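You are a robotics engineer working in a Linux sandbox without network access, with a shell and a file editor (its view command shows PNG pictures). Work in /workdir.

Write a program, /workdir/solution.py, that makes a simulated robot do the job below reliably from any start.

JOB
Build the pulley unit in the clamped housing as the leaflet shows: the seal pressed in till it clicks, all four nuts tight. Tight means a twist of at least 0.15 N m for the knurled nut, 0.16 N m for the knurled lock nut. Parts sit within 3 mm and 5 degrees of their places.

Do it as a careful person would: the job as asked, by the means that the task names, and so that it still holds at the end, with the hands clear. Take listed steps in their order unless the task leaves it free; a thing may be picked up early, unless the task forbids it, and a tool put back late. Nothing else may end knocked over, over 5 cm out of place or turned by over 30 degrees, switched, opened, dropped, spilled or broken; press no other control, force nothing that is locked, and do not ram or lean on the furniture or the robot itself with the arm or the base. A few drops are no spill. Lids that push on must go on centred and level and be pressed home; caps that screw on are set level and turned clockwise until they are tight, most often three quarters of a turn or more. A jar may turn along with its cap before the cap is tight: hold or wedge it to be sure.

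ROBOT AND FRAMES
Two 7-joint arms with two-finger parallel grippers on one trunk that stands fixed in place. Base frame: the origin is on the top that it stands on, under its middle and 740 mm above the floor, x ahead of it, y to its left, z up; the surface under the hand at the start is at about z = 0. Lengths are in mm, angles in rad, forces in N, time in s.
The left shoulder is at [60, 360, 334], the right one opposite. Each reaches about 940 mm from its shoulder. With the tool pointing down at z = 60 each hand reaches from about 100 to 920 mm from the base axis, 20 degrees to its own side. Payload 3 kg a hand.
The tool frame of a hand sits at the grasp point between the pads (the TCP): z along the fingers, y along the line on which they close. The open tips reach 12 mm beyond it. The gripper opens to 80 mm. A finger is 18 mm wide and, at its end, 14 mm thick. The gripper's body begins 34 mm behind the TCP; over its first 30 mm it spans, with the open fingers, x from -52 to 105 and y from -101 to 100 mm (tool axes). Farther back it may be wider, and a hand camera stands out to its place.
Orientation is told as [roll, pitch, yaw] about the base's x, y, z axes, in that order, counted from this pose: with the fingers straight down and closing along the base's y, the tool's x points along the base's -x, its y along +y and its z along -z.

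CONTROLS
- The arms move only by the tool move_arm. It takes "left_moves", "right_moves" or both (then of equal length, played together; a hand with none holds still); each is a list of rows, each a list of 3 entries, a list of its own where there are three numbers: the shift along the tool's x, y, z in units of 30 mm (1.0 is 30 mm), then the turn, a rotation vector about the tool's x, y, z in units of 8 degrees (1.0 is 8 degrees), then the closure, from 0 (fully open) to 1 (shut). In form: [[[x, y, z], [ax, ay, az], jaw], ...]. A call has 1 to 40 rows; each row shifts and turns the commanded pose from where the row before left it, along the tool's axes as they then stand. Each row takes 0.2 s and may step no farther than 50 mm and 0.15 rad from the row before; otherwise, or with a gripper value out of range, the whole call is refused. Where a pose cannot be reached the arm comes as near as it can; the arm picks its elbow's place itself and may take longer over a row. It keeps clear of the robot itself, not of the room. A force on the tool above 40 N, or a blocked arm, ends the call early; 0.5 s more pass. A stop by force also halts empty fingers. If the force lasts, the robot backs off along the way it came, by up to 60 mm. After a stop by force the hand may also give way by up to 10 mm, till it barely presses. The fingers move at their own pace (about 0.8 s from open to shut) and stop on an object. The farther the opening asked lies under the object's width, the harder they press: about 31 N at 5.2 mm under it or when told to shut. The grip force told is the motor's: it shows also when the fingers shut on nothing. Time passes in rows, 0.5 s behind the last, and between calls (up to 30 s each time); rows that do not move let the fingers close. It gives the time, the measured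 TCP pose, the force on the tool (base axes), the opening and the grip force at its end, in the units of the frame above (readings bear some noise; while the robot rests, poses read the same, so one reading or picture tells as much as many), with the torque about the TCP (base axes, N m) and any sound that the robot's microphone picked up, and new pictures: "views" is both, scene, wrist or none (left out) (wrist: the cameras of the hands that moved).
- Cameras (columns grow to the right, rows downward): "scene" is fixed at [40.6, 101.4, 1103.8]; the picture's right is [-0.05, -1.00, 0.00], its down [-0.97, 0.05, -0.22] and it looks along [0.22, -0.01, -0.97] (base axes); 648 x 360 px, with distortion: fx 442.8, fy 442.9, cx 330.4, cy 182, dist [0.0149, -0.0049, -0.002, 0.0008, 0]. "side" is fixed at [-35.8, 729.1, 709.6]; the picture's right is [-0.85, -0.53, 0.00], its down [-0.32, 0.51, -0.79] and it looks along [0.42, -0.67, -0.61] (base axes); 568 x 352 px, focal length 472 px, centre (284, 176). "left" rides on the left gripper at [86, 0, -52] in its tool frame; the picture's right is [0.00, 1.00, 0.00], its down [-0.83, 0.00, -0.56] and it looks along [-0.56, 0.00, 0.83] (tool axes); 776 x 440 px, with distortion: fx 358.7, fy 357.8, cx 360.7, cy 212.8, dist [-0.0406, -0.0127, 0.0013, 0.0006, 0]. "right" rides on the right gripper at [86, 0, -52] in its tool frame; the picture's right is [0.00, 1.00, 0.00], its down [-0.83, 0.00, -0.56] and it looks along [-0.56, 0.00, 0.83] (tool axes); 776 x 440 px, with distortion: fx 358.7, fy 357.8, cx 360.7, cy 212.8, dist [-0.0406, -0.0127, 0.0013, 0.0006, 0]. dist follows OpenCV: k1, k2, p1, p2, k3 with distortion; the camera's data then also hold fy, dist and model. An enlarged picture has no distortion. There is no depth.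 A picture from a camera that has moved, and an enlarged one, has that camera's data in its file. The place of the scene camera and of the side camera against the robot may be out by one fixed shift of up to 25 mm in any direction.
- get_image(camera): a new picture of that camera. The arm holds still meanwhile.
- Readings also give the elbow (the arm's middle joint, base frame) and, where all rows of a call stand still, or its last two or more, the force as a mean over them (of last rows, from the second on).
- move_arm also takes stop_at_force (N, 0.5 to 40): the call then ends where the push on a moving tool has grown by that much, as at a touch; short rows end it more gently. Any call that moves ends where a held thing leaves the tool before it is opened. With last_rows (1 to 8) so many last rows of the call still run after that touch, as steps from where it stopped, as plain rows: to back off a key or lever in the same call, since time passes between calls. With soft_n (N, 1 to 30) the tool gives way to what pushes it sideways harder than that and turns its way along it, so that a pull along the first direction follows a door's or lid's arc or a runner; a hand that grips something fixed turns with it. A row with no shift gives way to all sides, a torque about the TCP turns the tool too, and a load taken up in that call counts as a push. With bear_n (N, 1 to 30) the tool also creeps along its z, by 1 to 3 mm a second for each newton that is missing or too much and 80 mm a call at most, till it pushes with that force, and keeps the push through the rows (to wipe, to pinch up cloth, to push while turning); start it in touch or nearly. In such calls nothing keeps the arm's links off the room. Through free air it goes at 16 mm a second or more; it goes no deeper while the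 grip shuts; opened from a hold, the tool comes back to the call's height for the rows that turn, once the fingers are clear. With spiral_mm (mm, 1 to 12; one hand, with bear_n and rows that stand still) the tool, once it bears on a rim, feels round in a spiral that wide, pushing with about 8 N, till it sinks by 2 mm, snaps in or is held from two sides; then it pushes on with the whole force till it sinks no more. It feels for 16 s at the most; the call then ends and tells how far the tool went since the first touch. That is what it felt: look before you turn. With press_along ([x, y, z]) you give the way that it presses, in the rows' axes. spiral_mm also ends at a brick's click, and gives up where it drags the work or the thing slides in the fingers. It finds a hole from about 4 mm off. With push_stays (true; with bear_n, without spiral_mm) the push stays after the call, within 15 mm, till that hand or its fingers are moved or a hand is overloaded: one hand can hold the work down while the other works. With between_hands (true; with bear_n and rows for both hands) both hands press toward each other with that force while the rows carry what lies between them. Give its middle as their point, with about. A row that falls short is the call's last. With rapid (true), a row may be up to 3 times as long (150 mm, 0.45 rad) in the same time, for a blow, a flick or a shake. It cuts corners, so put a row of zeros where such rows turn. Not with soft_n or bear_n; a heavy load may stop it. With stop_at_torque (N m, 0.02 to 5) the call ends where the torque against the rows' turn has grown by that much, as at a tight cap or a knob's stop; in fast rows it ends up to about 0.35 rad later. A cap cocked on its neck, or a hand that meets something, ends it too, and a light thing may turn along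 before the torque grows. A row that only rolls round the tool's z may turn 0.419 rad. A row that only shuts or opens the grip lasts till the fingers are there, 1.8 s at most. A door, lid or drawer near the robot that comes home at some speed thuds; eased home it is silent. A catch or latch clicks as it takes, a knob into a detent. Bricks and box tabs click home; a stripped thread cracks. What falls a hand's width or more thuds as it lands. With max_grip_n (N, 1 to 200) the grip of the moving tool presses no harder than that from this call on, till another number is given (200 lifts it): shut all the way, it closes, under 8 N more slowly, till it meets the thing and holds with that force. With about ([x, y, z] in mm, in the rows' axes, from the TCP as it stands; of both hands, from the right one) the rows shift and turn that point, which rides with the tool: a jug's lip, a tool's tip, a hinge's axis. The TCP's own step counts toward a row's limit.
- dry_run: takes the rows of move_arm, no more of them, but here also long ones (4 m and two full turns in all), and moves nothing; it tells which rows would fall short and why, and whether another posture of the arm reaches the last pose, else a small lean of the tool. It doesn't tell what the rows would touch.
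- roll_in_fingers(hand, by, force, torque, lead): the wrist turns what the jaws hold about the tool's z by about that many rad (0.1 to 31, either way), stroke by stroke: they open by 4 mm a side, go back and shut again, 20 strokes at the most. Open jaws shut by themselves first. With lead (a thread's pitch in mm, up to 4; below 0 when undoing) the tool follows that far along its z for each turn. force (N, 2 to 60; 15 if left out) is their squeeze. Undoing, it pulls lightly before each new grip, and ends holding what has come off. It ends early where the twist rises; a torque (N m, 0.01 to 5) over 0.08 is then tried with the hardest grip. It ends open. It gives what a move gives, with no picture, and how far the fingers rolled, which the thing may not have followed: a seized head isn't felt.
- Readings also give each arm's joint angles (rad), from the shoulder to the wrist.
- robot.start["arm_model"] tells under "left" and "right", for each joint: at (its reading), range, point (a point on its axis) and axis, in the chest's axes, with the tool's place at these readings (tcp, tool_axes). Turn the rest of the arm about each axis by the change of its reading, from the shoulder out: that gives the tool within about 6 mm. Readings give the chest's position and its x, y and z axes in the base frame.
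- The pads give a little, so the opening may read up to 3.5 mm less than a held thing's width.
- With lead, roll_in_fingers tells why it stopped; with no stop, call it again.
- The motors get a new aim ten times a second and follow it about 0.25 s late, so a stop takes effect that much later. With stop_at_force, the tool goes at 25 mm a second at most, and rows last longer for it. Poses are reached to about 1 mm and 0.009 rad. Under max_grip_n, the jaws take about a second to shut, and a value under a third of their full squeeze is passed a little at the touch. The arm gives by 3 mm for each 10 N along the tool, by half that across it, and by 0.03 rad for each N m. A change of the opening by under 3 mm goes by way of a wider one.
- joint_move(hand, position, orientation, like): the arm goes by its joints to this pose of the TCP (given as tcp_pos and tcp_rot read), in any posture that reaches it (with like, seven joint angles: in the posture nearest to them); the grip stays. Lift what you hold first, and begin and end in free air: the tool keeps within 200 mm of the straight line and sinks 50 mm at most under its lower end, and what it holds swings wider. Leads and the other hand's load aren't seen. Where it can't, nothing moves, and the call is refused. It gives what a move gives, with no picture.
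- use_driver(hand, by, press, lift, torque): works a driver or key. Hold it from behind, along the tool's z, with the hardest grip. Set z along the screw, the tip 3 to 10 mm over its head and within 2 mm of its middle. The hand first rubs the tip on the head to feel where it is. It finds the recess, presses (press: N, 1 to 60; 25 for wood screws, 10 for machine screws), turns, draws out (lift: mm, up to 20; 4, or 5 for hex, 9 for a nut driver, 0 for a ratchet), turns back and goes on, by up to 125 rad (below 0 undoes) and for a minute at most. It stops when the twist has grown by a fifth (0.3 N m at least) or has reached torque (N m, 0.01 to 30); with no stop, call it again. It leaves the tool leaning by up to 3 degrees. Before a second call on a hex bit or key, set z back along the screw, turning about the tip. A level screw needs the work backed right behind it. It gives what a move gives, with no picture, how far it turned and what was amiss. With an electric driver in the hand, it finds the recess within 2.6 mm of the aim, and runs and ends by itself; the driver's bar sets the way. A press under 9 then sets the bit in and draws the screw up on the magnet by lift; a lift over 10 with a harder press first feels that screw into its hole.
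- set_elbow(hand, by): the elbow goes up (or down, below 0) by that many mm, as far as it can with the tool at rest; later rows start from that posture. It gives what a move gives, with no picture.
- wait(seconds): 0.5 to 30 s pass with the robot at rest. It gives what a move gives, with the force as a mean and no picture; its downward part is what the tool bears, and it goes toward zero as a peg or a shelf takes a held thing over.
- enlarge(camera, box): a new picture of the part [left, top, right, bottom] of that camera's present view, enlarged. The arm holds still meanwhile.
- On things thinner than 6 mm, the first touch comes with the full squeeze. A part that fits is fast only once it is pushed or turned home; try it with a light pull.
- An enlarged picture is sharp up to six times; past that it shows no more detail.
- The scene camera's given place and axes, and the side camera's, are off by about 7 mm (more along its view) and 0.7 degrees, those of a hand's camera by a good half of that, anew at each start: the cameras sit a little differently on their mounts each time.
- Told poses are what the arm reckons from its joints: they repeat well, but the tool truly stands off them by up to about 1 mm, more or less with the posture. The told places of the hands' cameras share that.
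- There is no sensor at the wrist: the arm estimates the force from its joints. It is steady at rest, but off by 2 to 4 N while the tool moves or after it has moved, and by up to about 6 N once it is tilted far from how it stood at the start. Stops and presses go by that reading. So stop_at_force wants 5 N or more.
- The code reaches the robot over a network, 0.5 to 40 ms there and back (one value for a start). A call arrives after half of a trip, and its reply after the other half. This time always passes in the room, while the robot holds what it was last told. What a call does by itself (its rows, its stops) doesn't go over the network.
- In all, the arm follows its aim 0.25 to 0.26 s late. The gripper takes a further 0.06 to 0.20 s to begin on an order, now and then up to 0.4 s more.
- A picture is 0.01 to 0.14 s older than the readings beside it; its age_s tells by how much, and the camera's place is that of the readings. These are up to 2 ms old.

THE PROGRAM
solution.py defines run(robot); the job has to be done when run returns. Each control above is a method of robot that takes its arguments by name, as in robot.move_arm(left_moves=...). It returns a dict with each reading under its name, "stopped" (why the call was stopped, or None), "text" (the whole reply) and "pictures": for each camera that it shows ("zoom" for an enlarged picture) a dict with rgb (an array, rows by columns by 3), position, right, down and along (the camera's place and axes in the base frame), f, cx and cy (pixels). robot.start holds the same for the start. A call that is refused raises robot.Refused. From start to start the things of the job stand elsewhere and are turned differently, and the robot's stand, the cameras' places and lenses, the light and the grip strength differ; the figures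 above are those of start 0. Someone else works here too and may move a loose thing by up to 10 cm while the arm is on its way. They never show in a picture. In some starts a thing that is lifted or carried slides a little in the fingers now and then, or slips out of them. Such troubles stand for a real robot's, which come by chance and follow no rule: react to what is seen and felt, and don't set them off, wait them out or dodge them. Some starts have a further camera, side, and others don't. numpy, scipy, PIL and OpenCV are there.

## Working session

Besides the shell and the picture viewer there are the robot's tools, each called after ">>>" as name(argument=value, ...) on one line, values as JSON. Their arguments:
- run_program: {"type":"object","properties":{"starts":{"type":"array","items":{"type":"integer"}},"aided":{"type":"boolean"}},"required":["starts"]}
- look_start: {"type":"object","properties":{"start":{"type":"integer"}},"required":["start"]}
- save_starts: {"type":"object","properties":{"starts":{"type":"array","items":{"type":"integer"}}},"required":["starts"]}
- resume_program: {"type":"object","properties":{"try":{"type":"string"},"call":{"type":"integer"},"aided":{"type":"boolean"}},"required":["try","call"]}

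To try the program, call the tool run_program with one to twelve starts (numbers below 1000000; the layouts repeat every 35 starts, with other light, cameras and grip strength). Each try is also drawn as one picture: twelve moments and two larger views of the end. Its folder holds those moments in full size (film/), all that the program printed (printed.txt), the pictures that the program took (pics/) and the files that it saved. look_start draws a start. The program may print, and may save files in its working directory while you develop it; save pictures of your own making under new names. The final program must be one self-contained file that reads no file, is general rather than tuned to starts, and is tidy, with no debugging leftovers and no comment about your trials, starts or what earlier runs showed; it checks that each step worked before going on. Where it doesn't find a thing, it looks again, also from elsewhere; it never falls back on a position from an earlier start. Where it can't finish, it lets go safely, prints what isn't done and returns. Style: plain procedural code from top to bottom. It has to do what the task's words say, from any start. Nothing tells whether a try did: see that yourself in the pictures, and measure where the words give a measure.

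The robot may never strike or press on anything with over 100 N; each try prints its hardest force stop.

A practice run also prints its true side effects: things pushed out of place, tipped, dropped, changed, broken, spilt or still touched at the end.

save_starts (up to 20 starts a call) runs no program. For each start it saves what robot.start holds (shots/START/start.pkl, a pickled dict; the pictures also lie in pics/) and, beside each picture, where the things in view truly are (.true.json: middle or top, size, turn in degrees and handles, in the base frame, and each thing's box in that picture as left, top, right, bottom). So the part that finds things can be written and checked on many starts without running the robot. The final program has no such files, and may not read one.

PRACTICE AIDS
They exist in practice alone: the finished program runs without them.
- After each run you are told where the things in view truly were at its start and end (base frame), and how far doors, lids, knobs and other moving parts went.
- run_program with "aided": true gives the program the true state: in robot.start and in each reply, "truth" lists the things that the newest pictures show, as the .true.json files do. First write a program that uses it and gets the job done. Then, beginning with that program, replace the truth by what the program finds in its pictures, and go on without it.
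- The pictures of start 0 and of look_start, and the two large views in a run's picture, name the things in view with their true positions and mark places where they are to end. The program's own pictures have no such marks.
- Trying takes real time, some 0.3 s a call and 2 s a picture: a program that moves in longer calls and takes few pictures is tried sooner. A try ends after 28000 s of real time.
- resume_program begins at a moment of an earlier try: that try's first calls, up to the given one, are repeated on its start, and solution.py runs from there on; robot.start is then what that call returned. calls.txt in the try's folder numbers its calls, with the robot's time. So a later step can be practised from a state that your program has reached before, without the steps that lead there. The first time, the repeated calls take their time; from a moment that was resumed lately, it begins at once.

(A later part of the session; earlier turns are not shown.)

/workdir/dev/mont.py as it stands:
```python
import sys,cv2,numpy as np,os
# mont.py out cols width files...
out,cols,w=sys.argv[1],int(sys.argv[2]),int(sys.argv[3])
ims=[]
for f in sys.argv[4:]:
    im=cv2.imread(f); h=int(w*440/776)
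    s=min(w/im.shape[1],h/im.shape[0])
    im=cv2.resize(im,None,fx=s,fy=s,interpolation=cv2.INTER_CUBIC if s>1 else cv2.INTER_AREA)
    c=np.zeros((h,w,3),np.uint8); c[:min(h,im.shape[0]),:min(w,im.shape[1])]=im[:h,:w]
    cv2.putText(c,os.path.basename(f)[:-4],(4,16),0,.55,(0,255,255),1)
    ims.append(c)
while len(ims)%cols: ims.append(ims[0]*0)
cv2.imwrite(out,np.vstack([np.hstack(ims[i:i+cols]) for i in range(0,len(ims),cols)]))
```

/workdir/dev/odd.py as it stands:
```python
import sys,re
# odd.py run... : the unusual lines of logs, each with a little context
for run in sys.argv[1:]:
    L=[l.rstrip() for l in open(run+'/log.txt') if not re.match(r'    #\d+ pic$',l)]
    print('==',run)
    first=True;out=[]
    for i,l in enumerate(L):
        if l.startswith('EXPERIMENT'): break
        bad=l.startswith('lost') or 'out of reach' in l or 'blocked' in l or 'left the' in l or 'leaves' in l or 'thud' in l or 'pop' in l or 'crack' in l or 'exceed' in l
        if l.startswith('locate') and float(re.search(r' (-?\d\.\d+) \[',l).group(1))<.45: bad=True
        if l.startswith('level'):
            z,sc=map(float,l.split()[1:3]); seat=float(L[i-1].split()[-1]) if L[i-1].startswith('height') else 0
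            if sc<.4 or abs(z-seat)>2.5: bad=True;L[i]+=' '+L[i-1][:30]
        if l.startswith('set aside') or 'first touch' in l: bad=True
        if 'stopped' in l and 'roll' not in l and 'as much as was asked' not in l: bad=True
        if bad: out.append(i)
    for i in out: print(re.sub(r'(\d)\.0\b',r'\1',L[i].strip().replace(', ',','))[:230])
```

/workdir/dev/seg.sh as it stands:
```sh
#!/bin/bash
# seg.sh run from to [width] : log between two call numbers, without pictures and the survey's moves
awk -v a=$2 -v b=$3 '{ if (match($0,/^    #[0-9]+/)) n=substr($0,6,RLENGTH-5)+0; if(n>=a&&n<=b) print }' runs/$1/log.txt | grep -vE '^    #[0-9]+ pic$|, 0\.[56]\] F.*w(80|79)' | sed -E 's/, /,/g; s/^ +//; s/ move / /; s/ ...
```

>>> run_program(starts=[173,158,140,141,143,146,147,148,149,150,154,155])

```text
start 173: the program ran to its end; ended at 1206 s after 444 calls; force stops 0; side effects: none; picture: runs/028_start173/film.png
truly, at the start (base frame, mm): shaft middle [322.0, 128.0, 73.0], turned -120.0 degrees; ball bearing middle [413.0, -153.0, 8.0], turned 152.0 degrees; ball bearing middle [167.0, 39.0, 8.0], turned 177.0 degrees; brass spacer middle [417.0, 348.0, 8.0], turned -108.0 degrees; blue cover middle [165.0, -146.0, 12.0], turned -48.0 degrees; black sleeve middle [276.0, -337.0, 18.0], turned 71.0 degrees; belt pulley middle [365.0, 258.0, 10.0], turned 99.0 degrees; knurled nut middle [399.0, -5.0, 6.0], turned 58.0 degrees; knurled nut middle [478.0, -446.0, 6.0], turned 81.0 degrees; knurled nut middle [346.0, -368.0, 6.0], turned 47.0 degrees; shaft seal middle [418.0, -346.0, 5.0], turned 20.0 degrees; knurled lock nut middle [342.0, -292.0, 7.0], turned 159.0 degrees; leaflet middle [583.0, -5.0, 133.0], turned -86.0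 degrees; shaft holder middle [420.0, 149.0, 8.0], turned -90.0 degrees
truly, at the end (base frame, mm): shaft middle [315.0, -26.0, 85.0], turned -180.0 degrees; ball bearing middle [315.0, -26.0, 75.0], turned -156.0 degrees; ball bearing middle [315.0, -26.0, 44.0], turned -172.0 degrees; brass spacer middle [314.0, -25.0, 59.0], turned -167.0 degrees; blue cover middle [327.0, -26.0, 95.0], turned -90.0 degrees; black sleeve middle [315.0, -26.0, 100.0], turned 130.0 degrees; belt pulley middle [315.0, -25.0, 128.0], turned 59.0 degrees; knurled nut middle [290.0, -69.0, 101.0], turned -130.0 degrees; knurled nut middle [365.0, -26.0, 101.0], turned 107.0 degrees; knurled nut middle [290.0, 17.0, 101.0], turned 100.0 degrees; shaft seal middle [315.0, -26.0, 105.0], turned 66.0 degrees; knurled lock nut middle [315.0, -26.0, 146.0], turned -153.0 degrees; shaft holder middle [420.0, 149.0, 8.0], turned -90.0 degrees
The pulley unit is built.

start 158: the program ran to its end; ended at 1268 s after 500 calls; force stops 0; side effects: none; picture: runs/028_start158/film.png
truly, at the start (base frame, mm): shaft middle [380.0, 266.0, 73.0], turned -66.0 degrees; ball bearing middle [318.0, 85.0, 8.0], turned -118.0 degrees; ball bearing middle [152.0, 27.0, 8.0], turned -121.0 degrees; brass spacer middle [426.0, 341.0, 8.0], turned -168.0 degrees; blue cover middle [175.0, -237.0, 12.0], turned -15.0 degrees; black sleeve middle [217.0, -522.0, 18.0], turned -68.0 degrees; belt pulley middle [182.0, 232.0, 10.0], turned -114.0 degrees; knurled nut middle [404.0, -23.0, 6.0], turned -169.0 degrees; knurled nut middle [500.0, -325.0, 6.0], turned -29.0 degrees; knurled nut middle [363.0, -489.0, 6.0], turned 169.0 degrees; shaft seal middle [417.0, -161.0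, 5.0], turned -35.0 degrees; knurled lock nut middle [356.0, -335.0, 7.0], turned 102.0 degrees; leaflet middle [634.0, -126.0, 133.0], turned -88.0 degrees; shaft holder middle [420.0, 49.0, 8.0], turned -90.0 degrees
truly, at the end (base frame, mm): shaft middle [315.0, -126.0, 85.0], turned -89.0 degrees; ball bearing middle [315.0, -126.0, 75.0], turned -129.0 degrees; ball bearing middle [315.0, -126.0, 44.0], turned -149.0 degrees; brass spacer middle [315.0, -126.0, 59.0], turned 136.0 degrees; blue cover middle [327.0, -126.0, 95.0], turned -89.0 degrees; black sleeve middle [315.0, -126.0, 100.0], turned 30.0 degrees; belt pulley middle [315.0, -126.0, 128.0], turned -132.0 degrees; knurled nut middle [290.0, -169.0, 101.0], turned -120.0 degrees; knurled nut middle [290.0, -83.0, 101.0], turned 37.0 degrees; knurled nut middle [365.0, -126.0, 101.0], turned -177.0 degrees; shaft seal middle [315.0, -126.0, 105.0], turned -17.0 degrees; knurled lock nut middle [315.0, -126.0, 146.0], turned 146.0 degrees
The pulley unit is built.

start 140: the program ran to its end; ended at 1249 s after 457 calls; force stops 0; side effects: none; picture: runs/028_start140/film.png
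truly, at the start (base frame, mm): shaft middle [441.0, 30.0, 73.0], turned -3.0 degrees; ball bearing middle [328.0, 198.0, 8.0], turned 32.0 degrees; ball bearing middle [329.0, 318.0, 8.0], turned -62.0 degrees; brass spacer middle [447.0, 383.0, 8.0], turned -171.0 degrees; blue cover middle [199.0, -194.0, 12.0], turned 51.0 degrees; black sleeve middle [376.0, -437.0, 18.0], turned 154.0 degrees; belt pulley middle [218.0, 205.0, 10.0], turned 134.0 degrees; knurled nut middle [393.0, -210.0, 6.0], turned 105.0 degrees; knurled nut middle [370.0, -118.0, 6.0], turned 27.0 degrees; knurled nut middle [363.0, -73.0, 6.0], turned 175.0 degrees; shaft seal middle [505.0, -275.0, 5.0], turned 173.0 degrees; knurled lock nut middle [453.0, -74.0, 7.0], turned -37.0 degrees; leaflet middle [651.0, 146.0, 133.0], turned -84.0 degrees; shaft holder middle [420.0, 249.0, 8.0], turned -90.0 degrees
truly, at the end (base frame, mm): shaft middle [315.0, 74.0, 85.0], turned -92.0 degrees; ball bearing middle [315.0, 74.0, 75.0], turned 54.0 degrees; ball bearing middle [315.0, 74.0, 44.0], turned -102.0 degrees; brass spacer middle [315.0, 74.0, 59.0], turned 136.0 degrees; blue cover middle [309.0, 63.0, 95.0], turned 150.0 degrees; black sleeve middle [315.0, 74.0, 100.0], turned -135.0 degrees; belt pulley middle [315.0, 74.0, 128.0], turned 94.0 degrees; knurled nut middle [365.0, 74.0, 101.0], turned 93.0 degrees; knurled nut middle [290.0, 117.0, 101.0], turned 13.0 degrees; knurled nut middle [290.0, 31.0, 101.0], turned 89.0 degrees; shaft seal middle [315.0, 74.0, 105.0], turned -131.0 degrees; knurled lock nut middle [315.0, 74.0, 146.0], turned -2.0 degrees; shaft holder middle [420.0, 249.0, 8.0], turned -90.0 degrees
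The pulley unit is built.

start 141: the program ran to its end; ended at 1187 s after 440 calls; force stops 1, the hardest at 40 N; side effects: none; picture: runs/028_start141/film.png
truly, at the start (base frame, mm): shaft middle [171.0, -111.0, 73.0], turned 173.0 degrees; ball bearing middle [139.0, 207.0, 8.0], turned 85.0 degrees; ball bearing middle [294.0, 197.0, 8.0], turned 90.0 degrees; brass spacer middle [308.0, 23.0, 8.0], turned -133.0 degrees; blue cover middle [338.0, -277.0, 12.0], turned -57.0 degrees; black sleeve middle [465.0, -262.0, 18.0], turned 17.0 degrees; belt pulley middle [292.0, 320.0, 10.0], turned -100.0 degrees; knurled nut middle [212.0, -233.0, 6.0], turned -86.0 degrees; knurled nut middle [407.0, -439.0, 6.0], turned 159.0 degrees; knurled nut middle [446.0, -397.0, 6.0], turned -9.0 degrees; shaft seal middle [224.0, -482.0, 5.0], turned -13.0 degrees; knurled lock nut middle [560.0, -417.0, 7.0], turned -175.0 degrees; leaflet middle [644.0, -139.0, 133.0], turned -84.0 degrees; shaft holder middle [420.0, 49.0, 8.0], turned -90.0 degrees
truly, at the end (base frame, mm): shaft middle [315.0, -126.0, 85.0], turned 180.0 degrees; ball bearing middle [315.0, -126.0, 75.0], turned 79.0 degrees; ball bearing middle [315.0, -126.0, 44.0], turned 58.0 degrees; brass spacer middle [315.0, -126.0, 59.0], turned -167.0 degrees; blue cover middle [309.0, -115.0, 95.0], turned 30.0 degrees; black sleeve middle [315.0, -126.0, 100.0], turned 61.0 degrees; belt pulley middle [315.0, -126.0, 128.0], turned -156.0 degrees; knurled nut middle [290.0, -169.0, 101.0], turned -171.0 degrees; knurled nut middle [290.0, -83.0, 101.0], turned -136.0 degrees; knurled nut middle [365.0, -126.0, 101.0], turned 14.0 degrees; shaft seal middle [315.0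, -126.0, 105.0], turned 59.0 degrees; knurled lock nut middle [315.0, -126.0, 146.0], turned -145.0 degrees
The pulley unit is built.

start 143: the program ran to its end; ended at 1188 s after 444 calls; force stops 0; side effects: none; picture: runs/028_start143/film.png
truly, at the start (base frame, mm): shaft middle [357.0, 42.0, 73.0], turned -38.0 degrees; ball bearing middle [458.0, -68.0, 8.0], turned -43.0 degrees; ball bearing middle [493.0, 181.0, 8.0], turned -158.0 degrees; brass spacer middle [206.0, 0.0, 8.0], turned -11.0 degrees; blue cover middle [210.0, -297.0, 12.0], turned -111.0 degrees; black sleeve middle [361.0, -281.0, 18.0], turned 138.0 degrees; belt pulley middle [158.0, 244.0, 10.0], turned -90.0 degrees; knurled nut middle [415.0, -247.0, 6.0], turned 93.0 degrees; knurled nut middle [246.0, -474.0, 6.0], turned -71.0 degrees; knurled nut middle [545.0, -514.0, 6.0], turned 1.0 degrees; shaft seal middle [411.0, -165.0, 5.0], turned 144.0 degrees; knurled lock nut middle [464.0, -299.0, 7.0], turned 124.0 degrees; leaflet middle [642.0, -208.0, 133.0], turned -83.0 degrees; shaft holder middle [420.0, 49.0, 8.0], turned -90.0 degrees
truly, at the end (base frame, mm): shaft middle [315.0, -126.0, 85.0], turned -89.0 degrees; ball bearing middle [315.0, -126.0, 75.0], turned 11.0 degrees; ball bearing middle [315.0, -126.0, 44.0], turned 169.0 degrees; brass spacer middle [315.0, -126.0, 59.0], turned -9.0 degrees; blue cover middle [327.0, -126.0, 95.0], turned -90.0 degrees; black sleeve middle [315.0, -126.0, 100.0], turned 173.0 degrees; belt pulley middle [315.0, -126.0, 128.0], turned -71.0 degrees; knurled nut middle [365.0, -126.0, 101.0], turned 138.0 degrees; knurled nut middle [290.0, -169.0, 101.0], turned -117.0 degrees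; knurled nut middle [290.0, -83.0, 101.0], turned 85.0 degrees; shaft seal middle [315.0, -126.0, 105.0], turned 9.0 degrees; knurled lock nut middle [315.0, -126.0, 146.0], turned 166.0 degrees; leaflet middle [642.0, -208.0, 133.0], turned -83.0 degrees
The pulley unit is built.

start 146: the program ran to its end; ended at 1195 s after 444 calls; force stops 0; side effects: none; picture: runs/028_start146/film.png
truly, at the start (base frame, mm): shaft middle [459.0, 348.0, 73.0], turned 72.0 degrees; ball bearing middle [418.0, 66.0, 8.0], turned 84.0 degrees; ball bearing middle [261.0, 409.0, 8.0], turned 93.0 degrees; brass spacer middle [206.0, 92.0, 8.0], turned -82.0 degrees; blue cover middle [149.0, -155.0, 12.0], turned -50.0 degrees; black sleeve middle [359.0, -224.0, 18.0], turned 2.0 degrees; belt pulley middle [235.0, 192.0, 10.0], turned 138.0 degrees; knurled nut middle [201.0, -484.0, 6.0], turned -27.0 degrees; knurled nut middle [416.0, -171.0, 6.0], turned 120.0 degrees; knurled nut middle [351.0, -326.0, 6.0], turned -42.0 degrees; shaft seal middle [439.0, -340.0, 5.0], turned -156.0 degrees; knurled lock nut middle [399.0, -477.0, 7.0], turned -155.0 degrees; leaflet middle [600.0, 49.0, 133.0], turned -84.0 degrees; shaft holder middle [420.0, 149.0, 8.0], turned -90.0 degrees
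truly, at the end (base frame, mm): shaft middle [315.0, -26.0, 85.0], turned -2.0 degrees; ball bearing middle [315.0, -26.0, 44.0], turned 160.0 degrees; ball bearing middle [315.0, -26.0, 75.0], turned 27.0 degrees; brass spacer middle [315.0, -26.0, 59.0], turned -67.0 degrees; blue cover middle [309.0, -16.0, 95.0], turned 29.0 degrees; black sleeve middle [315.0, -26.0, 100.0], turned 35.0 degrees; belt pulley middle [315.0, -26.0, 128.0], turned 111.0 degrees; knurled nut middle [290.0, -69.0, 101.0], turned -43.0 degrees; knurled nut middle [290.0, 17.0, 101.0], turned 169.0 degrees; knurled nut middle [365.0, -26.0, 101.0], turned -44.0 degrees; shaft seal middle [315.0, -26.0, 105.0], turned -104.0 degrees; knurled lock nut middle [315.0, -26.0, 146.0], turned -71.0 degrees; shaft holder middle [420.0, 149.0, 8.0], turned -90.0 degrees
The pulley unit is built.

start 147: the program ran to its end; ended at 1168 s after 394 calls; force stops 0; side effects: none; picture: runs/028_start147/film.png
truly, at the start (base frame, mm): shaft middle [312.0, 175.0, 73.0], turned -41.0 degrees; ball bearing middle [389.0, 314.0, 8.0], turned 165.0 degrees; ball bearing middle [417.0, 110.0, 8.0], turned 60.0 degrees; brass spacer middle [198.0, 137.0, 8.0], turned 124.0 degrees; blue cover middle [321.0, -140.0, 12.0], turned 131.0 degrees; black sleeve middle [263.0, -386.0, 18.0], turned 161.0 degrees; belt pulley middle [297.0, 478.0, 10.0], turned -45.0 degrees; knurled nut middle [461.0, -158.0, 6.0], turned -146.0 degrees; knurled nut middle [478.0, -348.0, 6.0], turned 67.0 degrees; knurled nut middle [287.0, -285.0, 6.0], turned 153.0 degrees; shaft seal middle [450.0, -79.0, 5.0], turned 103.0 degrees; knurled lock nut middle [473.0, -226.0, 7.0], turned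 100.0 degrees; leaflet middle [635.0, 64.0, 133.0], turned -96.0 degrees; shaft holder middle [420.0, 199.0, 8.0], turned -90.0 degrees
truly, at the end (base frame, mm): shaft middle [315.0, 24.0, 85.0], turned -92.0 degrees; ball bearing middle [315.0, 24.0, 44.0], turned 113.0 degrees; ball bearing middle [315.0, 24.0, 75.0], turned 146.0 degrees; brass spacer middle [315.0, 24.0, 59.0], turned 74.0 degrees; blue cover middle [309.0, 14.0, 95.0], turned 150.0 degrees; black sleeve middle [315.0, 24.0, 100.0], turned -136.0 degrees; belt pulley middle [315.0, 24.0, 128.0], turned -133.0 degrees; knurled nut middle [290.0, 67.0, 101.0], turned -124.0 degrees; knurled nut middle [365.0, 24.0, 101.0], turned 71.0 degrees; knurled nut middle [290.0, -19.0, 101.0], turned -67.0 degrees; shaft seal middle [315.0, 24.0, 105.0], turned 133.0 degrees; knurled lock nut middle [315.0, 24.0, 146.0], turned 146.0 degrees; shaft holder middle [420.0, 199.0, 8.0], turned -90.0 degrees
The pulley unit is built.

start 148: the program ran to its end; ended at 1145 s after 396 calls; force stops 0; side effects: none; picture: runs/028_start148/film.png
truly, at the start (base frame, mm): shaft middle [280.0, 221.0, 73.0], turned -74.0 degrees; ball bearing middle [536.0, 224.0, 8.0], turned 85.0 degrees; ball bearing middle [325.0, 94.0, 8.0], turned 14.0 degrees; brass spacer middle [444.0, 246.0, 8.0], turned 104.0 degrees; blue cover middle [218.0, -214.0, 12.0], turned -27.0 degrees; black sleeve middle [321.0, -357.0, 18.0], turned -118.0 degrees; belt pulley middle [143.0, 90.0, 10.0], turned 113.0 degrees; knurled nut middle [496.0, -468.0, 6.0], turned -42.0 degrees; knurled nut middle [429.0, -252.0, 6.0], turned 65.0 degrees; knurled nut middle [322.0, -266.0, 6.0], turned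 -109.0 degrees; shaft seal middle [410.0, -366.0, 5.0], turned 26.0 degrees; knurled lock nut middle [402.0, -460.0, 7.0], turned -3.0 degrees; leaflet middle [583.0, -91.0, 133.0], turned -87.0 degrees
truly, at the end (base frame, mm): shaft middle [315.0, -76.0, 85.0], turned -89.0 degrees; ball bearing middle [315.0, -76.0, 75.0], turned 71.0 degrees; ball bearing middle [315.0, -76.0, 44.0], turned 4.0 degrees; brass spacer middle [315.0, -76.0, 59.0], turned 69.0 degrees; blue cover middle [309.0, -66.0, 95.0], turned 30.0 degrees; black sleeve middle [315.0, -76.0, 100.0], turned -67.0 degrees; belt pulley middle [315.0, -76.0, 128.0], turned 78.0 degrees; knurled nut middle [290.0, -33.0, 101.0], turned 43.0 degrees; knurled nut middle [365.0, -76.0, 101.0], turned 67.0 degrees; knurled nut middle [290.0, -119.0, 101.0], turned 126.0 degrees; shaft seal middle [315.0, -76.0, 105.0], turned 68.0 degrees; knurled lock nut middle [315.0, -76.0, 146.0], turned 68.0 degrees; shaft holder middle [420.0, 99.0, 8.0], turned -90.0 degrees
The pulley unit is built.

start 149: the program ran to its end; ended at 1118 s after 654 calls; force stops 0; side effects: none; picture: runs/028_start149/film.png
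truly, at the start (base frame, mm): shaft middle [472.0, 312.0, 73.0], turned -150.0 degrees; ball bearing middle [143.0, -30.0, 8.0], turned -151.0 degrees; ball bearing middle [286.0, 200.0, 8.0], turned 102.0 degrees; brass spacer middle [331.0, 50.0, 8.0], turned -101.0 degrees; blue cover middle [310.0, -455.0, 12.0], turned 163.0 degrees; black sleeve middle [458.0, -433.0, 18.0], turned 168.0 degrees; belt pulley middle [278.0, 373.0, 10.0], turned -69.0 degrees; knurled nut middle [272.0, -228.0, 6.0], turned -60.0 degrees; knurled nut middle [466.0, -7.0, 6.0], turned 12.0 degrees; knurled nut middle [341.0, -227.0, 6.0], turned -88.0 degrees; shaft seal middle [410.0, -195.0, 5.0], turned 8.0 degrees; knurled lock nut middle [426.0, -348.0, 7.0], turned -134.0 degrees; leaflet middle [632.0, -145.0, 133.0], turned -89.0 degrees; shaft holder middle [420.0, 99.0, 8.0], turned -90.0 degrees
truly, at the end (base frame, mm): shaft middle [315.0, -76.0, 85.0], turned 89.0 degrees; ball bearing middle [315.0, -76.0, 44.0], turned -173.0 degrees; ball bearing middle [315.0, -76.0, 75.0], turned 91.0 degrees; brass spacer middle [315.0, -76.0, 59.0], turned -83.0 degrees; blue cover middle [328.0, -76.0, 95.0], turned -89.0 degrees; black sleeve middle [458.0, -433.0, 18.0], turned 168.0 degrees; belt pulley middle [278.0, 373.0, 10.0], turned -69.0 degrees; knurled nut middle [285.0, -229.0, 9.0], turned 31.0 degrees; knurled nut middle [290.0, -33.0, 101.0], turned 179.0 degrees; knurled nut middle [365.0, -76.0, 101.0], turned -137.0 degrees; shaft seal middle [410.0, -195.0, 5.0], turned 8.0 degrees; knurled lock nut middle [426.0, -348.0, 7.0], turned -134.0 degrees; shaft holder middle [420.0, 99.0, 8.0], turned -90.0 degrees
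Not done: the nut cannot be found or picked up. Parts not fitted: nut, seal, sleeve, pulley, lock nut.

start 150: the program ran to its end; ended at 1188 s after 440 calls; force stops 0; side effects: none; picture: runs/028_start150/film.png
truly, at the start (base frame, mm): shaft middle [510.0, 354.0, 73.0], turned -165.0 degrees; ball bearing middle [294.0, 168.0, 8.0], turned 169.0 degrees; ball bearing middle [599.0, 222.0, 8.0], turned 162.0 degrees; brass spacer middle [128.0, 109.0, 8.0], turned -179.0 degrees; blue cover middle [379.0, -265.0, 12.0], turned -92.0 degrees; black sleeve middle [461.0, -346.0, 18.0], turned -170.0 degrees; belt pulley middle [212.0, 265.0, 10.0], turned -142.0 degrees; knurled nut middle [554.0, -439.0, 6.0], turned 120.0 degrees; knurled nut middle [465.0, -55.0, 6.0], turned 79.0 degrees; knurled nut middle [464.0, -231.0, 6.0], turned -178.0 degrees; shaft seal middle [362.0, -392.0, 5.0], turned -169.0 degrees; knurled lock nut middle [180.0, -84.0, 7.0], turned 0.0 degrees; leaflet middle [639.0, -100.0, 133.0], turned -99.0 degrees; shaft holder middle [420.0, 149.0, 8.0], turned -90.0 degrees
truly, at the end (base frame, mm): shaft middle [315.0, -26.0, 85.0], turned 89.0 degrees; ball bearing middle [315.0, -26.0, 44.0], turned 139.0 degrees; ball bearing middle [315.0, -26.0, 75.0], turned 121.0 degrees; brass spacer middle [315.0, -26.0, 59.0], turned 159.0 degrees; blue cover middle [327.0, -26.0, 95.0], turned -90.0 degrees; black sleeve middle [315.0, -26.0, 100.0], turned -111.0 degrees; belt pulley middle [315.0, -26.0, 128.0], turned -170.0 degrees; knurled nut middle [290.0, 17.0, 101.0], turned 180.0 degrees; knurled nut middle [290.0, -69.0, 101.0], turned 119.0 degrees; knurled nut middle [365.0, -26.0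, 101.0], turned 178.0 degrees; shaft seal middle [315.0, -26.0, 105.0], turned -106.0 degrees; knurled lock nut middle [315.0, -26.0, 146.0], turned -1.0 degrees; shaft holder middle [420.0, 149.0, 8.0], turned -90.0 degrees
The pulley unit is built.

start 154: the program ran to its end; ended at 243 s after 193 calls; force stops 0; side effects: none; picture: runs/028_start154/film.png
truly, at the start (base frame, mm): shaft middle [403.0, 260.0, 73.0], turned 116.0 degrees; ball bearing middle [182.0, 122.0, 8.0], turned -24.0 degrees; ball bearing middle [458.0, 47.0, 8.0], turned -87.0 degrees; brass spacer middle [292.0, 379.0, 8.0], turned 102.0 degrees; blue cover middle [321.0, -192.0, 12.0], turned 93.0 degrees; black sleeve middle [467.0, -261.0, 18.0], turned -142.0 degrees; belt pulley middle [423.0, 361.0, 10.0], turned -9.0 degrees; knurled nut middle [200.0, -239.0, 6.0], turned -48.0 degrees; knurled nut middle [301.0, -446.0, 6.0], turned -31.0 degrees; knurled nut middle [440.0, -210.0, 6.0], turned 104.0 degrees; shaft seal middle [383.0, -424.0, 5.0], turned 23.0 degrees; knurled lock nut middle [564.0, -213.0, 7.0], turned 23.0 degrees; leaflet middle [633.0, 56.0, 133.0], turned -99.0 degrees; shaft holder middle [420.0, 149.0, 8.0], turned -90.0 degrees
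truly, at the end (base frame, mm): shaft middle [403.0, 260.0, 73.0], turned 116.0 degrees; ball bearing middle [182.0, 122.0, 8.0], turned -24.0 degrees; ball bearing middle [458.0, 47.0, 8.0], turned -87.0 degrees; brass spacer middle [292.0, 379.0, 8.0], turned 102.0 degrees; blue cover middle [321.0, -192.0, 12.0], turned 93.0 degrees; black sleeve middle [467.0, -261.0, 18.0], turned -142.0 degrees; belt pulley middle [423.0, 361.0, 10.0], turned -9.0 degrees; knurled nut middle [200.0, -239.0, 6.0], turned -48.0 degrees; knurled nut middle [301.0, -446.0, 6.0], turned -31.0 degrees; knurled nut middle [440.0, -210.0, 6.0], turned 104.0 degrees; shaft seal middle [383.0, -424.0, 5.0], turned 23.0 degrees; knurled lock nut middle [564.0, -213.0, 7.0], turned 23.0 degrees; shaft holder middle [420.0, 149.0, 8.0], turned -90.0 degrees
Not done: the housing and the leaflet cannot be made out. Parts not fitted: shaft, bearing, spacer, cover, nut, seal, sleeve, pulley, lock nut.

start 155: the program ran to its end; ended at 1158 s after 393 calls; force stops 0; side effects: none; picture: runs/028_start155/film.png
truly, at the start (base frame, mm): shaft middle [161.0, 73.0, 73.0], turned 121.0 degrees; ball bearing middle [433.0, 92.0, 8.0], turned 21.0 degrees; ball bearing middle [463.0, 333.0, 8.0], turned -83.0 degrees; brass spacer middle [321.0, 266.0, 8.0], turned -42.0 degrees; blue cover middle [83.0, -131.0, 12.0], turned 169.0 degrees; black sleeve middle [335.0, -46.0, 18.0], turned 5.0 degrees; belt pulley middle [170.0, 176.0, 10.0], turned -20.0 degrees; knurled nut middle [247.0, -105.0, 6.0], turned 59.0 degrees; knurled nut middle [235.0, -392.0, 6.0], turned 12.0 degrees; knurled nut middle [338.0, -271.0, 6.0], turned 138.0 degrees; shaft seal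 middle [324.0, -120.0, 5.0], turned 44.0 degrees; knurled lock nut middle [389.0, -171.0, 7.0], turned -171.0 degrees; leaflet middle [629.0, 50.0, 133.0], turned -84.0 degrees; shaft holder middle [420.0, 249.0, 8.0], turned -90.0 degrees
truly, at the end (base frame, mm): shaft middle [315.0, 74.0, 85.0], turned -180.0 degrees; ball bearing middle [315.0, 74.0, 75.0], turned -4.0 degrees; ball bearing middle [315.0, 74.0, 44.0], turned -143.0 degrees; brass spacer middle [315.0, 74.0, 59.0], turned -59.0 degrees; blue cover middle [309.0, 63.0, 95.0], turned 150.0 degrees; black sleeve middle [315.0, 74.0, 100.0], turned -24.0 degrees; belt pulley middle [315.0, 74.0, 128.0], turned -32.0 degrees; knurled nut middle [290.0, 117.0, 101.0], turned 72.0 degrees; knurled nut middle [290.0, 31.0, 101.0], turned 168.0 degrees; knurled nut middle [365.0, 74.0, 101.0], turned 128.0 degrees; shaft seal middle [315.0, 74.0, 105.0], turned 65.0 degrees; knurled lock nut middle [315.0, 74.0, 146.0], turned -134.0 degrees; shaft holder middle [420.0, 249.0, 8.0], turned -90.0 degrees
The pulley unit is built.
```

```bash
cd /workdir; python dev/odd.py runs/028_start1{73,58,40,41,43,46,47,48,50,55}; echo; grep -E "^(fixtures|cal)" runs/028_start154/log.txt | cut -c1-200; grep -hE "^fixtures" runs/02[78]*/log.txt | awk '{print $2, $6}' | sort -n | tr '\n' ';'; grep -hE "^cal" runs/02[78]*/log.txt | awk '{print $NF}' | sort -n | tr '\n' ' '
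```

```text
== runs/028_start173
#76 128 move l [313.6,-26.3,134.3,-1.81,-0] F[-1,-0.7,-6.3] T0.01 w24.7/39.3 stopped in row 16 (left hand): the torque grew by the amount asked; the commanded pose is now the measured one
#252 582 move r [289.7,16.4,115.8,1.33,0.07] F[-0.1,-3,0.5] T-0.02 w18.7/39 the right tool went since the first touch: [-0.2,-1.9,-7.6] stopped in row 2 (right hand): it sank and bears again,or is held from two sides; the commande
== runs/028_start158
#76 127 move l [315.5,-126.9,142,-1.29,-0.01] F[0.6,2.2,-7.1] T0.03 w24.7/27 stopped in row 4 (left hand): the torque grew by the amount asked; the commanded pose is now the measured one
#78 132 move l [315.2,-127.2,135.6,-0.72,-0] F[-0.4,1.8,-7.2] T-0.04 w24.7/26.9 stopped in row 14 (left hand): the torque grew by the amount asked; the commanded pose is now the measured one
level -8 0.55     #146 305 move r [314.8,-1
level -3 0.79     #213 417 move r [364.6,-1
lost or askew nut
level 85.5 0.51 height sleeve 82.5
== runs/028_start140
#76 127 move l [313.1,74.2,139.3,-1.3,-0] F[1.1,1,-5] T-0.13 w24.8/34.8 stopped in row 8 (left hand): the torque grew by the amount asked; the commanded pose is now the measured one
#78 129 move l [313.6,73.7,139,-1.2,-0] F[-0.1,0.7,-4.3] T0.03 w24.8/35.4 stopped in row 4 (left hand): the torque grew by the amount asked; the commanded pose is now the measured one
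lost or askew shaft
set aside [460.47,139.74,117.8,-0.5,-0]
#138 222 move l [313.2,73.4,134.6,-2.32,-0] F[0.5,0.9,-5.1] T0.13 w24.7/35.1 stopped in row 29 (left hand): the torque grew by the amount asked; the commanded pose is now the measured one
== runs/028_start141
level -5 0.86     #122 240 move l [313.7,-1
#212 394 move r [365.6,-125.3,107.3,0.76,0.02] F[-0.4,-0.4,-1] T0.09 w17.9/35.5 the right tool went since the first touch: [1.1,0.3,-14.2] stopped in row 2 (right hand): the force on the tool passed its limit at 40 N (the readings
level 88.5 0.47 height sleeve 82.5
== runs/028_start143
#76 130 move l [314.4,-125.1,133.6,-1.78,0] F[0.4,-0.6,-5.9] T0.06 w24.7/25.8 stopped in row 13 (left hand): the torque grew by the amount asked; the commanded pose is now the measured one
level -1 0.31     #191 354 move r [314.5,-1
#213 411 move r [366,-123.9,115.3,0.76,0] F[-1.3,-1.9,1.2] T0.02 w18/26 the right tool went since the first touch: [0.3,-0.1,-3.8] stopped in row 2 (right hand): it sank and bears again,or is held from two sides; the commanded pos
== runs/028_start146
#76 123 move l [315.4,-25.6,133.7,-1.53,-0.01] F[0,1.6,-4.3] T0.02 w24.8/21.7 head pan,tilt: [-0.201,1.08] stopped in row 11 (left hand): the torque grew by the amount asked; the commanded pose is now the measured one
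level 85.5 0.49 height sleeve 82.5
== runs/028_start147
locate shaft 0.44 [311.59,175.97,0.34,-0] 0.48 [1.84,0.22,0.34]
#76 128 move l [314.3,26.6,133.6,-1.53,-0] F[0.8,-0.6,-4.2] T0.03 w24.8/41.3 stopped in row 12 (left hand): the torque grew by the amount asked; the commanded pose is now the measured one
#165 360 move r [364.7,23.5,116.2,0.6,0.01] F[-0.2,0.4,0.5] T0.03 w17.8/40.9 the right tool went since the first touch: [-0.1,-0.8,-6.5] stopped in row 2 (right hand): it sank and bears again,or is held from two sides; the command
== runs/028_start148
== runs/028_start150
#76 127 move l [315.1,-26.3,134.8,-1.93,-0] F[0.2,-0.5,-3.4] T0.03 w24.8/33.8 stopped in row 19 (left hand): the torque grew by the amount asked; the commanded pose is now the measured one
== runs/028_start155
#76 128 move l [314.4,74.2,139.2,-1.07,-0] F[1.4,-0.3,-4.1] T0.26 w24.7/29.1 stopped in row 4 (left hand): the torque grew by the amount asked; the commanded pose is now the measured one
#78 134 move l [314.9,73.6,132.7,-0.1,-0] F[0.3,-1.2,-3.4] T0.26 w24.7/29 stopped in row 21 (left hand): the torque grew by the amount asked; the commanded pose is now the measured one
level 48.5 0.59 height spacer 51.5

fixtures 0.38 [317.5, -27.5, 0.0] 0.31 [538.0, 72.0, 0.0] -0.16
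cal left [1.51, -1.2, -4.02, 0.13, -0.36, 0.12, 316.16, -25.25, 0.04, 0.2] 0.8
cal right [-0.72, 4.17, -2.03, -0.04, 0.38, 0.02, 313.39, -27.79, -0.25, -0.4] 0.22
fixtures 0.44 [315.0, -25.0, 0.0] 0.32 [538.0, 76.0, 0.0] -0.16
cal left [1.1, -1.19, -4.02, 0.12, -0.49, 0.3, 316.07, -25.25, 0.03, 0.46] 0.79
cal right [1.08, 2.23, 1.64, -0.87, 0.3, 0.05, 315.73, -27.36, 0.01, -0.64] 0.19
fixtures 0.37 [317.5, -25.0, 0.0] 0.33 [542.0, 76.0, 0.0] -0.16
cal left [1.17, -1.23, -3.99, 0.15, -0.52, 0.39, 316.22, -25.13, -0.05, 0.54] 0.79
cal right [2.35, -2.2, 8.63, 2.37, 1.52, -0.04, 312.85, -26.34, 1.46, -0.66] 0.24
0.37 0.33;0.38 0.31;0.41 0.28;0.44 0.28;0.44 0.32;0.45 0.33;0.46 0.34;0.46 0.36;0.47 0.37;0.48 0.41;0.49 0.34;0.49 0.44;0.5 0.35;0.51 0.25;0.51 0.38;0.52 0.42;0.53 0.35;0.53 0.37;0.53 0.38;0.55 0.32;0.55 0.36;0.56 0.35;0.61 0.33;0.61 0.39;0.63 0.3;0.63 0.34;0.63 0.34;0.63 0.36;0.63 0.37;0.63 0.39;0.63 0.4;0.63 0.41;0.64 0.32;0.64 0.34;0.64 0.39;0.64 0.39;0.64 0.42;0.65 0.34;0.65 0.38;0.65 0.39;0.65 0.39;0.65 0.4;0.65 0.4;0.65 0.42;0.65 0.42;0.66 0.31;0.66 0.36;0.66 0.42;0.66 0.47;0.19 0.22 0.24 0.71 0.73 0.74 0.75 0.75 0.76 0.76 0.76 0.77 0.77 0.77 0.77 0.77 0.77 0.77 0.78 0.78 0.78 0.78 0.78 0.78 0.78 0.78 0.78 0.78 0.78 0.78 0.79 0.79 0.79 0.79 0.79 0.79 0.79 0.79 0.79 0.79 0.79 0.8 0.8 0.8 0.8 0.8 0.8 0.8 0.8 0.8 0.82 0.82 
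```

```bash
cd /workdir; grep -n "^grasp nut" runs/028_start149/log.txt | cut -c1-150; python dev/odd.py runs/028_start149; grep -E "^(part|locate|lost)" runs/028_start149/log.txt | grep -E "nut|lost" | grep -v lock | cut -c1-150
```

```text
266:grasp nut right [341.25, -227.75, 15.0, 1.14, 0.0] -6.02 [18.84] 4 0
314:grasp nut left [464.25, -7.25, 15.0, -0.54, 0.0] -1.75 [26.2] 4 0
362:grasp nut left [270.75, -227.75, 15.0, -1.23, 0.0] 1.06 [19.82] 4 0
423:grasp nut right [281.25, -230.75, 16.21, 0.53, 0.15] -0.75 [17.51] 4 0
481:grasp nut left [258.75, -56.75, 51.21, -3.03, 0.15] 34.8 [0.4] 4 0
534:grasp nut right [282.75, -229.25, 16.21, 0.53, 0.15] -0.05 [16.11] 4 0
592:grasp nut right [284.25, -230.75, 16.21, 0.52, 0.15] -0.44 [16.88] 4 0
650:grasp nut right [282.75, -227.75, 16.21, 0.54, 0.15] 0.69 [14.63] 4 0
708:grasp nut right [372.75, -149.75, 40.0, 1.59, 0.0] 20.75 [1.0] 4 0
== runs/028_start149
#76 130 move l [314.5,-75.2,130.8,-2.28,-0] F[-1.7,-0.1,-6.1] T-0.04 w24.9/22.1 stopped in row 24 (left hand): the torque grew by the amount asked; the commanded pose is now the measured one
#125 257 move l [284.8,199.7,158,-0.72,0.14] F[-2.6,0.2,-3.2] T-0.08 w0/12 stopped in row 5 (left hand): the held thing left the tool; the commanded pose is now the measured one
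lost or askew bearing
#199 372 move r [312.9,-77.7,124.4,1.47,0.13] F[0,0,2.1] T0.02 w51.3/21.8 the right tool went since the first touch: [-2,-3,-9.1] stopped in row 2 (right hand): it sank and bears again,or is held from two sides; the commanded pose
#217 423 move r [363.8,-76.9,115.5,0.65,0] F[0.3,0.6,1.8] T0.16 w18/21.6 the right tool went since the first touch: [-0.4,-1.2,-7] stopped in row 2 (right hand): it sank and bears again,or is held from two sides; the commanded pos
#292 771 move l [286.8,-134.1,173.2,-1.4,-0] F[-3.6,1.8,-2.2] T-0.07 w0/16 stopped in row 7 (left hand): the held thing left the tool; the commanded pose is now the measured one
lost or askew nut
locate nut 0.27 [263.47,-48.4,35.02,-0] 0.15 [4.72,8.35,0.02]
locate nut 0.32 [369.99,-159.9,24.99,-0] 0.13 [-2.76,-10.15,-0.01]
part nut [269.25, -226.25, 0.0] 0 0.98 
part nut [341.25, -227.75, 0.0] 0 0.97 
part nut [464.25, -5.75, 0.0] 0 0.97 
lost or askew bearing
part nut [270.75, -227.75, 0.0] 0 0.98 
part nut [464.25, -7.25, 0.0] 0 0.98 
part nut [341.25, -227.75, 0.0] 0 0.97 
locate nut 0.89 [339.95, -228.67, -0.11, 0.0] 0.27 [-1.3, -0.92, -0.11]
locate nut 0.74 [465.04, -6.82, -0.07, 0.0] 0.85 [0.79, 0.43, -0.07]
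locate nut 0.82 [269.29, -226.08, 0.0, -0.0] 0.27 [-1.46, 1.67, 0.0]
lost or askew nut
part nut [281.25, -230.75, 0.0] 0 0.7 
locate nut 0.56 [278.83, -232.29, 0.02, -0.0] 0.25 [-2.42, -1.54, 0.02]
part nut [258.75, -56.75, 35.0] 0 0.74 
locate nut 0.27 [263.47, -48.4, 35.02, -0.0] 0.15 [4.72, 8.35, 0.02]
part nut [282.75, -229.25, 0.0] 0 0.68 
locate nut 0.49 [282.65, -232.46, -0.04, 0.0] 0.31 [-0.1, -3.21, -0.04]
part nut [284.25, -230.75, 0.0] 0 0.64 
locate nut 0.51 [281.43, -230.14, 0.0, 0.0] 0.27 [-2.82, 0.61, 0.0]
part nut [282.75, -227.75, 0.0] 0 0.66 
locate nut 0.5 [282.0, -231.39, -0.03, 0.0] 0.31 [-0.75, -3.64, -0.03]
part nut [372.75, -149.75, 25.0] 0 0.66 
locate nut 0.32 [369.99, -159.9, 24.99, -0.0] 0.13 [-2.76, -10.15, -0.01]
part nut [281.25, -227.75, 0.0] 0 0.62 
```

```bash
cd /workdir; ls runs/028_start149 | grep loc.jpg | tr '\n' ' '; dev/seg.sh 028_start149 335 400 170 | grep -v "^part"; cd runs/028_start149; python ../../dev/mont.py ../../tmp/m1.jpg 2 560 $(ls *loc.jpg | tail -7 | head -4); ls ../028_start154/pics | wc -l; ls ../028_start154/pics | head -60 | tr '\n' ' '
```

```text
0067_loc.jpg 0085_loc.jpg 0103_loc.jpg 0120_loc.jpg 0171_loc.jpg 0189_loc.jpg 0207_loc.jpg 0247_loc.jpg 0287_loc.jpg 0338_loc.jpg 0388_loc.jpg 0433_loc.jpg 0483_loc.jpg 0533_loc.jpg 0583_loc.jpg #336 807 l [470,379.9,330.5,-1.57,0] F[0.2,1.3,-0.2] T-0.11 w80.1/0.1
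grasp nut right [281.25,-230.75,16.21,0.53,0.15] -0.75 [17.51] 4 0
#337 812 r [289.3,-227.4,105.2,0.53,0.15] F[-0.5,0.7,1] T0.11 w80.1/0
locate nut 0.56 [278.83,-232.29,0.02,-0] 0.25 [-2.42,-1.54,0.02]
#339 816 r [278.5,-231.8,37.6,0.53,0.14] F[-0.7,1.5,0.9] T0.14 w33.4/0.1
#340 817 r [278.8,-232.1,16.5,0.52,0.15] F[0,1.7,0.8] T0.32 w33.4/0.1
#341 818 r [278.7,-232.1,16.6,0.52,0.15] F[-0.1,0.6,1.4] T0.17 w11.9/21.4
#342 820 r [278.7,-232.1,16.6,0.52,0.15] F[-0.2,0.9,0.7] T0.14 w27.7/0
#343 822 r [288,-226.9,104.8,0.52,0.15] F[-0.1,1.4,0.2] T0.24 w27.7/0
#386 864 r [470,-519.9,330.2,1.57,0] F[0.8,1.3,0.1] T0.09 w79.9/0
grasp nut left [258.75,-56.75,51.21,-3.03,0.15] 34.8 [0.4] 4 0
#387 871 l [248.9,-57.8,141.7,-3.03,0.14] F[-0.1,2.3,-0.7] T0 w80.1/0.1
locate nut 0.27 [263.47,-48.4,35.02,-0] 0.15 [4.72,8.35,0.02]
#390 881 r [530.2,-380.1,400,0,0.51] F[-1.5,0.8,-0.1] T0.09 w79.9/0.1
260
000_left.json 000_left.png 000_right.json 000_right.png 000_scene.json 000_scene.png 000_side.json 000_side.png 005_zoom.json 005_zoom.png 006_zoom.json 006_zoom.png 007_zoom.json 007_zoom.png 008_zoom.json 008_zoom.png 010_zoom.json 010_zoom.png 011_zoom.json 011_zoom.png 012_zoom.json 012_zoom.png 013_zoom.json 013_zoom.png 015_zoom.json 015_zoom.png 016_zoom.json 016_zoom.png 017_zoom.json 017_zoom.png 018_zoom.json 018_zoom.png 021_zoom.json 021_zoom.png 022_zoom.json 022_zoom.png 023_zoom.json 023_zoom.png 024_zoom.json 024_zoom.png 026_zoom.json 026_zoom.png 027_zoom.json 027_zoom.png 028_zoom.json 028_zoom.png 029_zoom.json 029_zoom.png 031_zoom.json 031_zoom.png 032_zoom.json 032_zoom.png 033_zoom.json 033_zoom.png 034_zoom.json 034_zoom.png 037_zoom.json 037_zoom.png 038_zoom.json 038_zoom.png 
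```

View /workdir/tmp/m1.jpg

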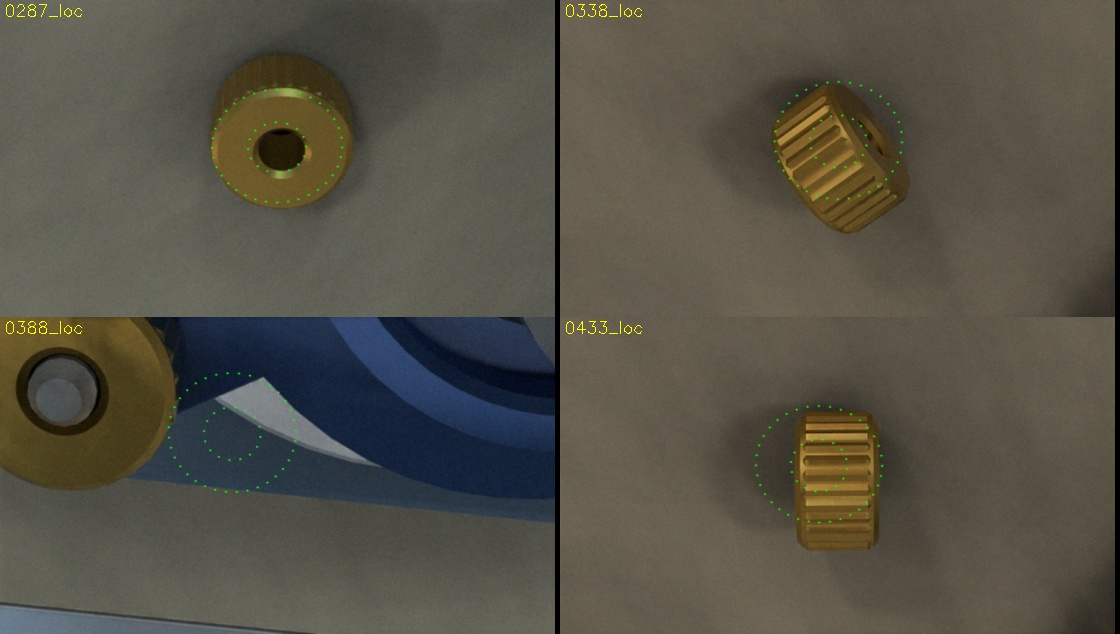

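```bash
cd /workdir; dev/seg.sh 028_start154 40 66 130; dev/seg.sh 028_start141 200 222 260; grep -n enlarge runs/028_start154/calls.txt | sed -n 33,44p | tr '\n' ' '; echo; echo v3 spirals; grep -h "first touch" runs/027*/log.txt | cut -c1-150
```

```text
fixtures 0.38 [317.5,-27.5,0] 0.31 [538,72,0] -0.16
#43 29 r [469.5,-477.4,330.4,1.57,-0] F[-0.8,0.3,1] T0 w80/0
#46 37 l [317.2,-27.5,185.7,0.21,0] F[-0.1,-1,-0.4] T0.18 w80/0.1
#48 41 l [317.6,-27.4,184,-1.38,0] F[-0.8,-0.2,0.3] T-0.02 w80/0
#50 45 l [317.9,-27.4,185.2,-2.88,0] F[0.8,-1,-1.1] T-0.06 w80/0.1
#52 48 l [317.9,-27.5,184.8,-4.18,0] F[-0.9,-0.1,-1.3] T0.04 w80/0.1
cal left [1.51,-1.2,-4.02,0.13,-0.36,0.12,316.16,-25.25,0.04,0.2] 0.8
#54 54 l [470.7,424.5,331,-1.57,0] F[-0.1,-0.7,-0.2] T-0.11 w80/0.1
#57 62 r [316.4,-24.9,185.6,-0.28,-0] F[0.1,-0.9,-0.7] T0.13 w80/0
#59 66 r [316.7,-25.2,184.9,1.32,0] F[-2,1.4,-0.1] T0 w80/0.2
#61 70 r [316.3,-25.5,184.7,2.82,-0] F[-1,-0.3,1.4] T0.01 w80/0.1
#63 74 r [316.2,-25.2,185.3,4.12,0] F[-3.4,-0.7,0.6] T0.11 w80/0.1
cal right [-0.72,4.17,-2.03,-0.04,0.38,0.02,313.39,-27.79,-0.25,-0.4] 0.22
height cover 83
level 82 0.52
grasp nut right [444.75,-395.75,15,-0.09,0] -8 [21.7] 4 0
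#201 374 r [445.5,-395.3,104.9,-0.09,0] F[0.4,0.4,1.8] T0.15 w80/0.1
locate nut 0.83 [444.49,-397.01,-0.11,0] 0.79 [-0.26,-1.26,-0.11]
#203 378 r [444.5,-396.4,36.6,-0.09,0] F[-0.8,1.1,0.5] T0.19 w32.9/0.1
#204 379 r [444.3,-397.1,14.9,-0.09,0] F[-0.2,-0.1,-0.2] T0.21 w32.9/0
#205 380 r [444.3,-397.1,14.9,-0.09,0] F[0.3,0.4,0.8] T0.22 w19.1/35.9
#206 382 r [444.5,-397,37.6,-0.09,-0] F[0.2,-1.4,-0.7] T0.02 w19.1/36.2
carry [364.2,-125.93,116.4,0.76,0] [10.72]
#207 385 r [364.6,-126.2,189.6,0.76,0] F[0.6,-0.9,-1] T0.07 w19.1/35.9
level -1 0.83
#209 386 r [364.5,-125.5,190.6,0.76,0] F[-1.5,-1.7,-1.3] T0.05 w19.1/35.6
#210 389 r [364.5,-126.1,130.1,0.76,0] F[0,-0.1,1.1] T0.16 w19.1/35.5
#211 390 r [364,-126.1,122.6,0.76,0.01] F[1.2,0.9,-1] T0.26 w19.1/36.5 STOP3: force
#212 394 r [365.6,-125.3,107.3,0.76,0.02] F[-0.4,-0.4,-1] T0.09 w17.9/35.5 went: [1.1,0.3,-14.2] STOP2: the force on the tool passed its limit at 40 N (the readings are from after the stop)
#213 395 r [365.6,-125.3,107.3,0.76,0.01] F[-2.2,0.2,1.3] T0.07 w27.8/0.1
#214 397 r [366,-125.5,194.5,0.76,0.01] F[0.5,0.1,-1.3] T0.13 w27.8/0
#215 399 r [394,-121.3,200.4,0.16,0] F[-1.8,0.4,-1.1] T0.15 w79.6/0.1
#217 404 r [345,-101.8,200.2,2.25,0] F[0.1,-2,-0.7] T0.07 w79.6/0
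height nut 101.5
level 100.5 0.87
#219 408 r [364,-126.5,195,0.72,0] F[-1.2,-0.5,1.1] T0.19 w26.9/0
#220 411 r [365.5,-125.8,135.7,0.72,0] F[-0.6,-0.7,1] T0.1 w26.9/0.1
#221 413 r [363.7,-125.7,115.2,0.72,0] F[-1.3,-1,0.1] T0.2 w26.9/0
#222 424 r [364.2,-126.2,115.3,0.73,-0] F[-0.7,1.3,1.6] T0.07 w27.1/0.1
45:45 33.3 s enlarge 47:47 36.9 s enlarge 49:49 40.8 s enlarge 51:51 44.6 s enlarge 53:53 47.9 s enlarge 56:56 59.0 s enlarge 58:58 62.5 s enlarge 60:60 66.5 s enlarge 62:62 70.2 s enlarge 64:64 73.7 s enlarge 68:68 88.1 s enlarge 69:69 88.2 s enlarge 
v3 spirals
    #198 377 move l [263.7, 26.1, 123.9, -1.01, -0.01] F[1.4, 0.0, 0.5] w51.2/22.7 the left tool went since the first touch: [-0.3, 1.7, -6.9] stopped
    #164 358 move r [314.6, -76.8, 115.1, 0.74, -0.01] F[-1.2, 0.0, -2.5] w18.5/40.5 the right tool went since the first touch: [0.0, 0.1, 0.0] stoppe
    #282 807 move l [289.4, 67.7, 116.0, -0.42, -0.15] F[0.4, 1.0, 2.4] w18.4/29.3 the left tool went since the first touch: [2.0, -0.2, -7.5] stopped
    #287 743 move l [289.7, 31.3, 115.9, -1.46, -0.06] F[3.6, 1.0, 3.3] w17.7/39.0 the left tool went since the first touch: [0.3, -3.1, -7.8] stopped
    #484 986 move r [290.3, -171.5, 115.3, 1.8, -0.01] F[0.8, 0.1, 0.4] w17.9/38.3 the right tool went since the first touch: [0.1, -0.5, -0.5] stoppe
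```

```bash
cd /workdir; cd runs/028_start154/pics; python ../../../dev/mont.py ../../../tmp/m1.jpg 3 420 045_zoom.png 056_zoom.png 058_zoom.png 060_zoom.png 062_zoom.png 064_zoom.png; cat 058_zoom.json; cat 000_right.json
```

```text
{"position": [470.3, -53.8, 389.3], "right": [0.0023, 1.0, -0.0003], "down": [0.8273, -0.0018, 0.5617], "along": [0.5617, -0.0015, -0.8273], "f": 358.7, "cx": 360.7, "cy": 212.8, "fy": 357.8, "dist": [-0.0406, -0.0127, 0.0013, 0.0006, 0], "model": "radial", "age_s": 0.106}[ WARN:0@0.020] global loadsave.cpp:275 findDecoder imread_('056_zoom.png'): can't open/read file: check file path/integrity
Traceback (most recent call last):
  File "/workdir/runs/028_start154/pics/../../../dev/mont.py", line 7, in <module>
    s=min(w/im.shape[1],h/im.shape[0])
            ^^^^^^^^
AttributeError: 'NoneType' object has no attribute 'shape'
cat: 058_zoom.json: No such file or directory
```

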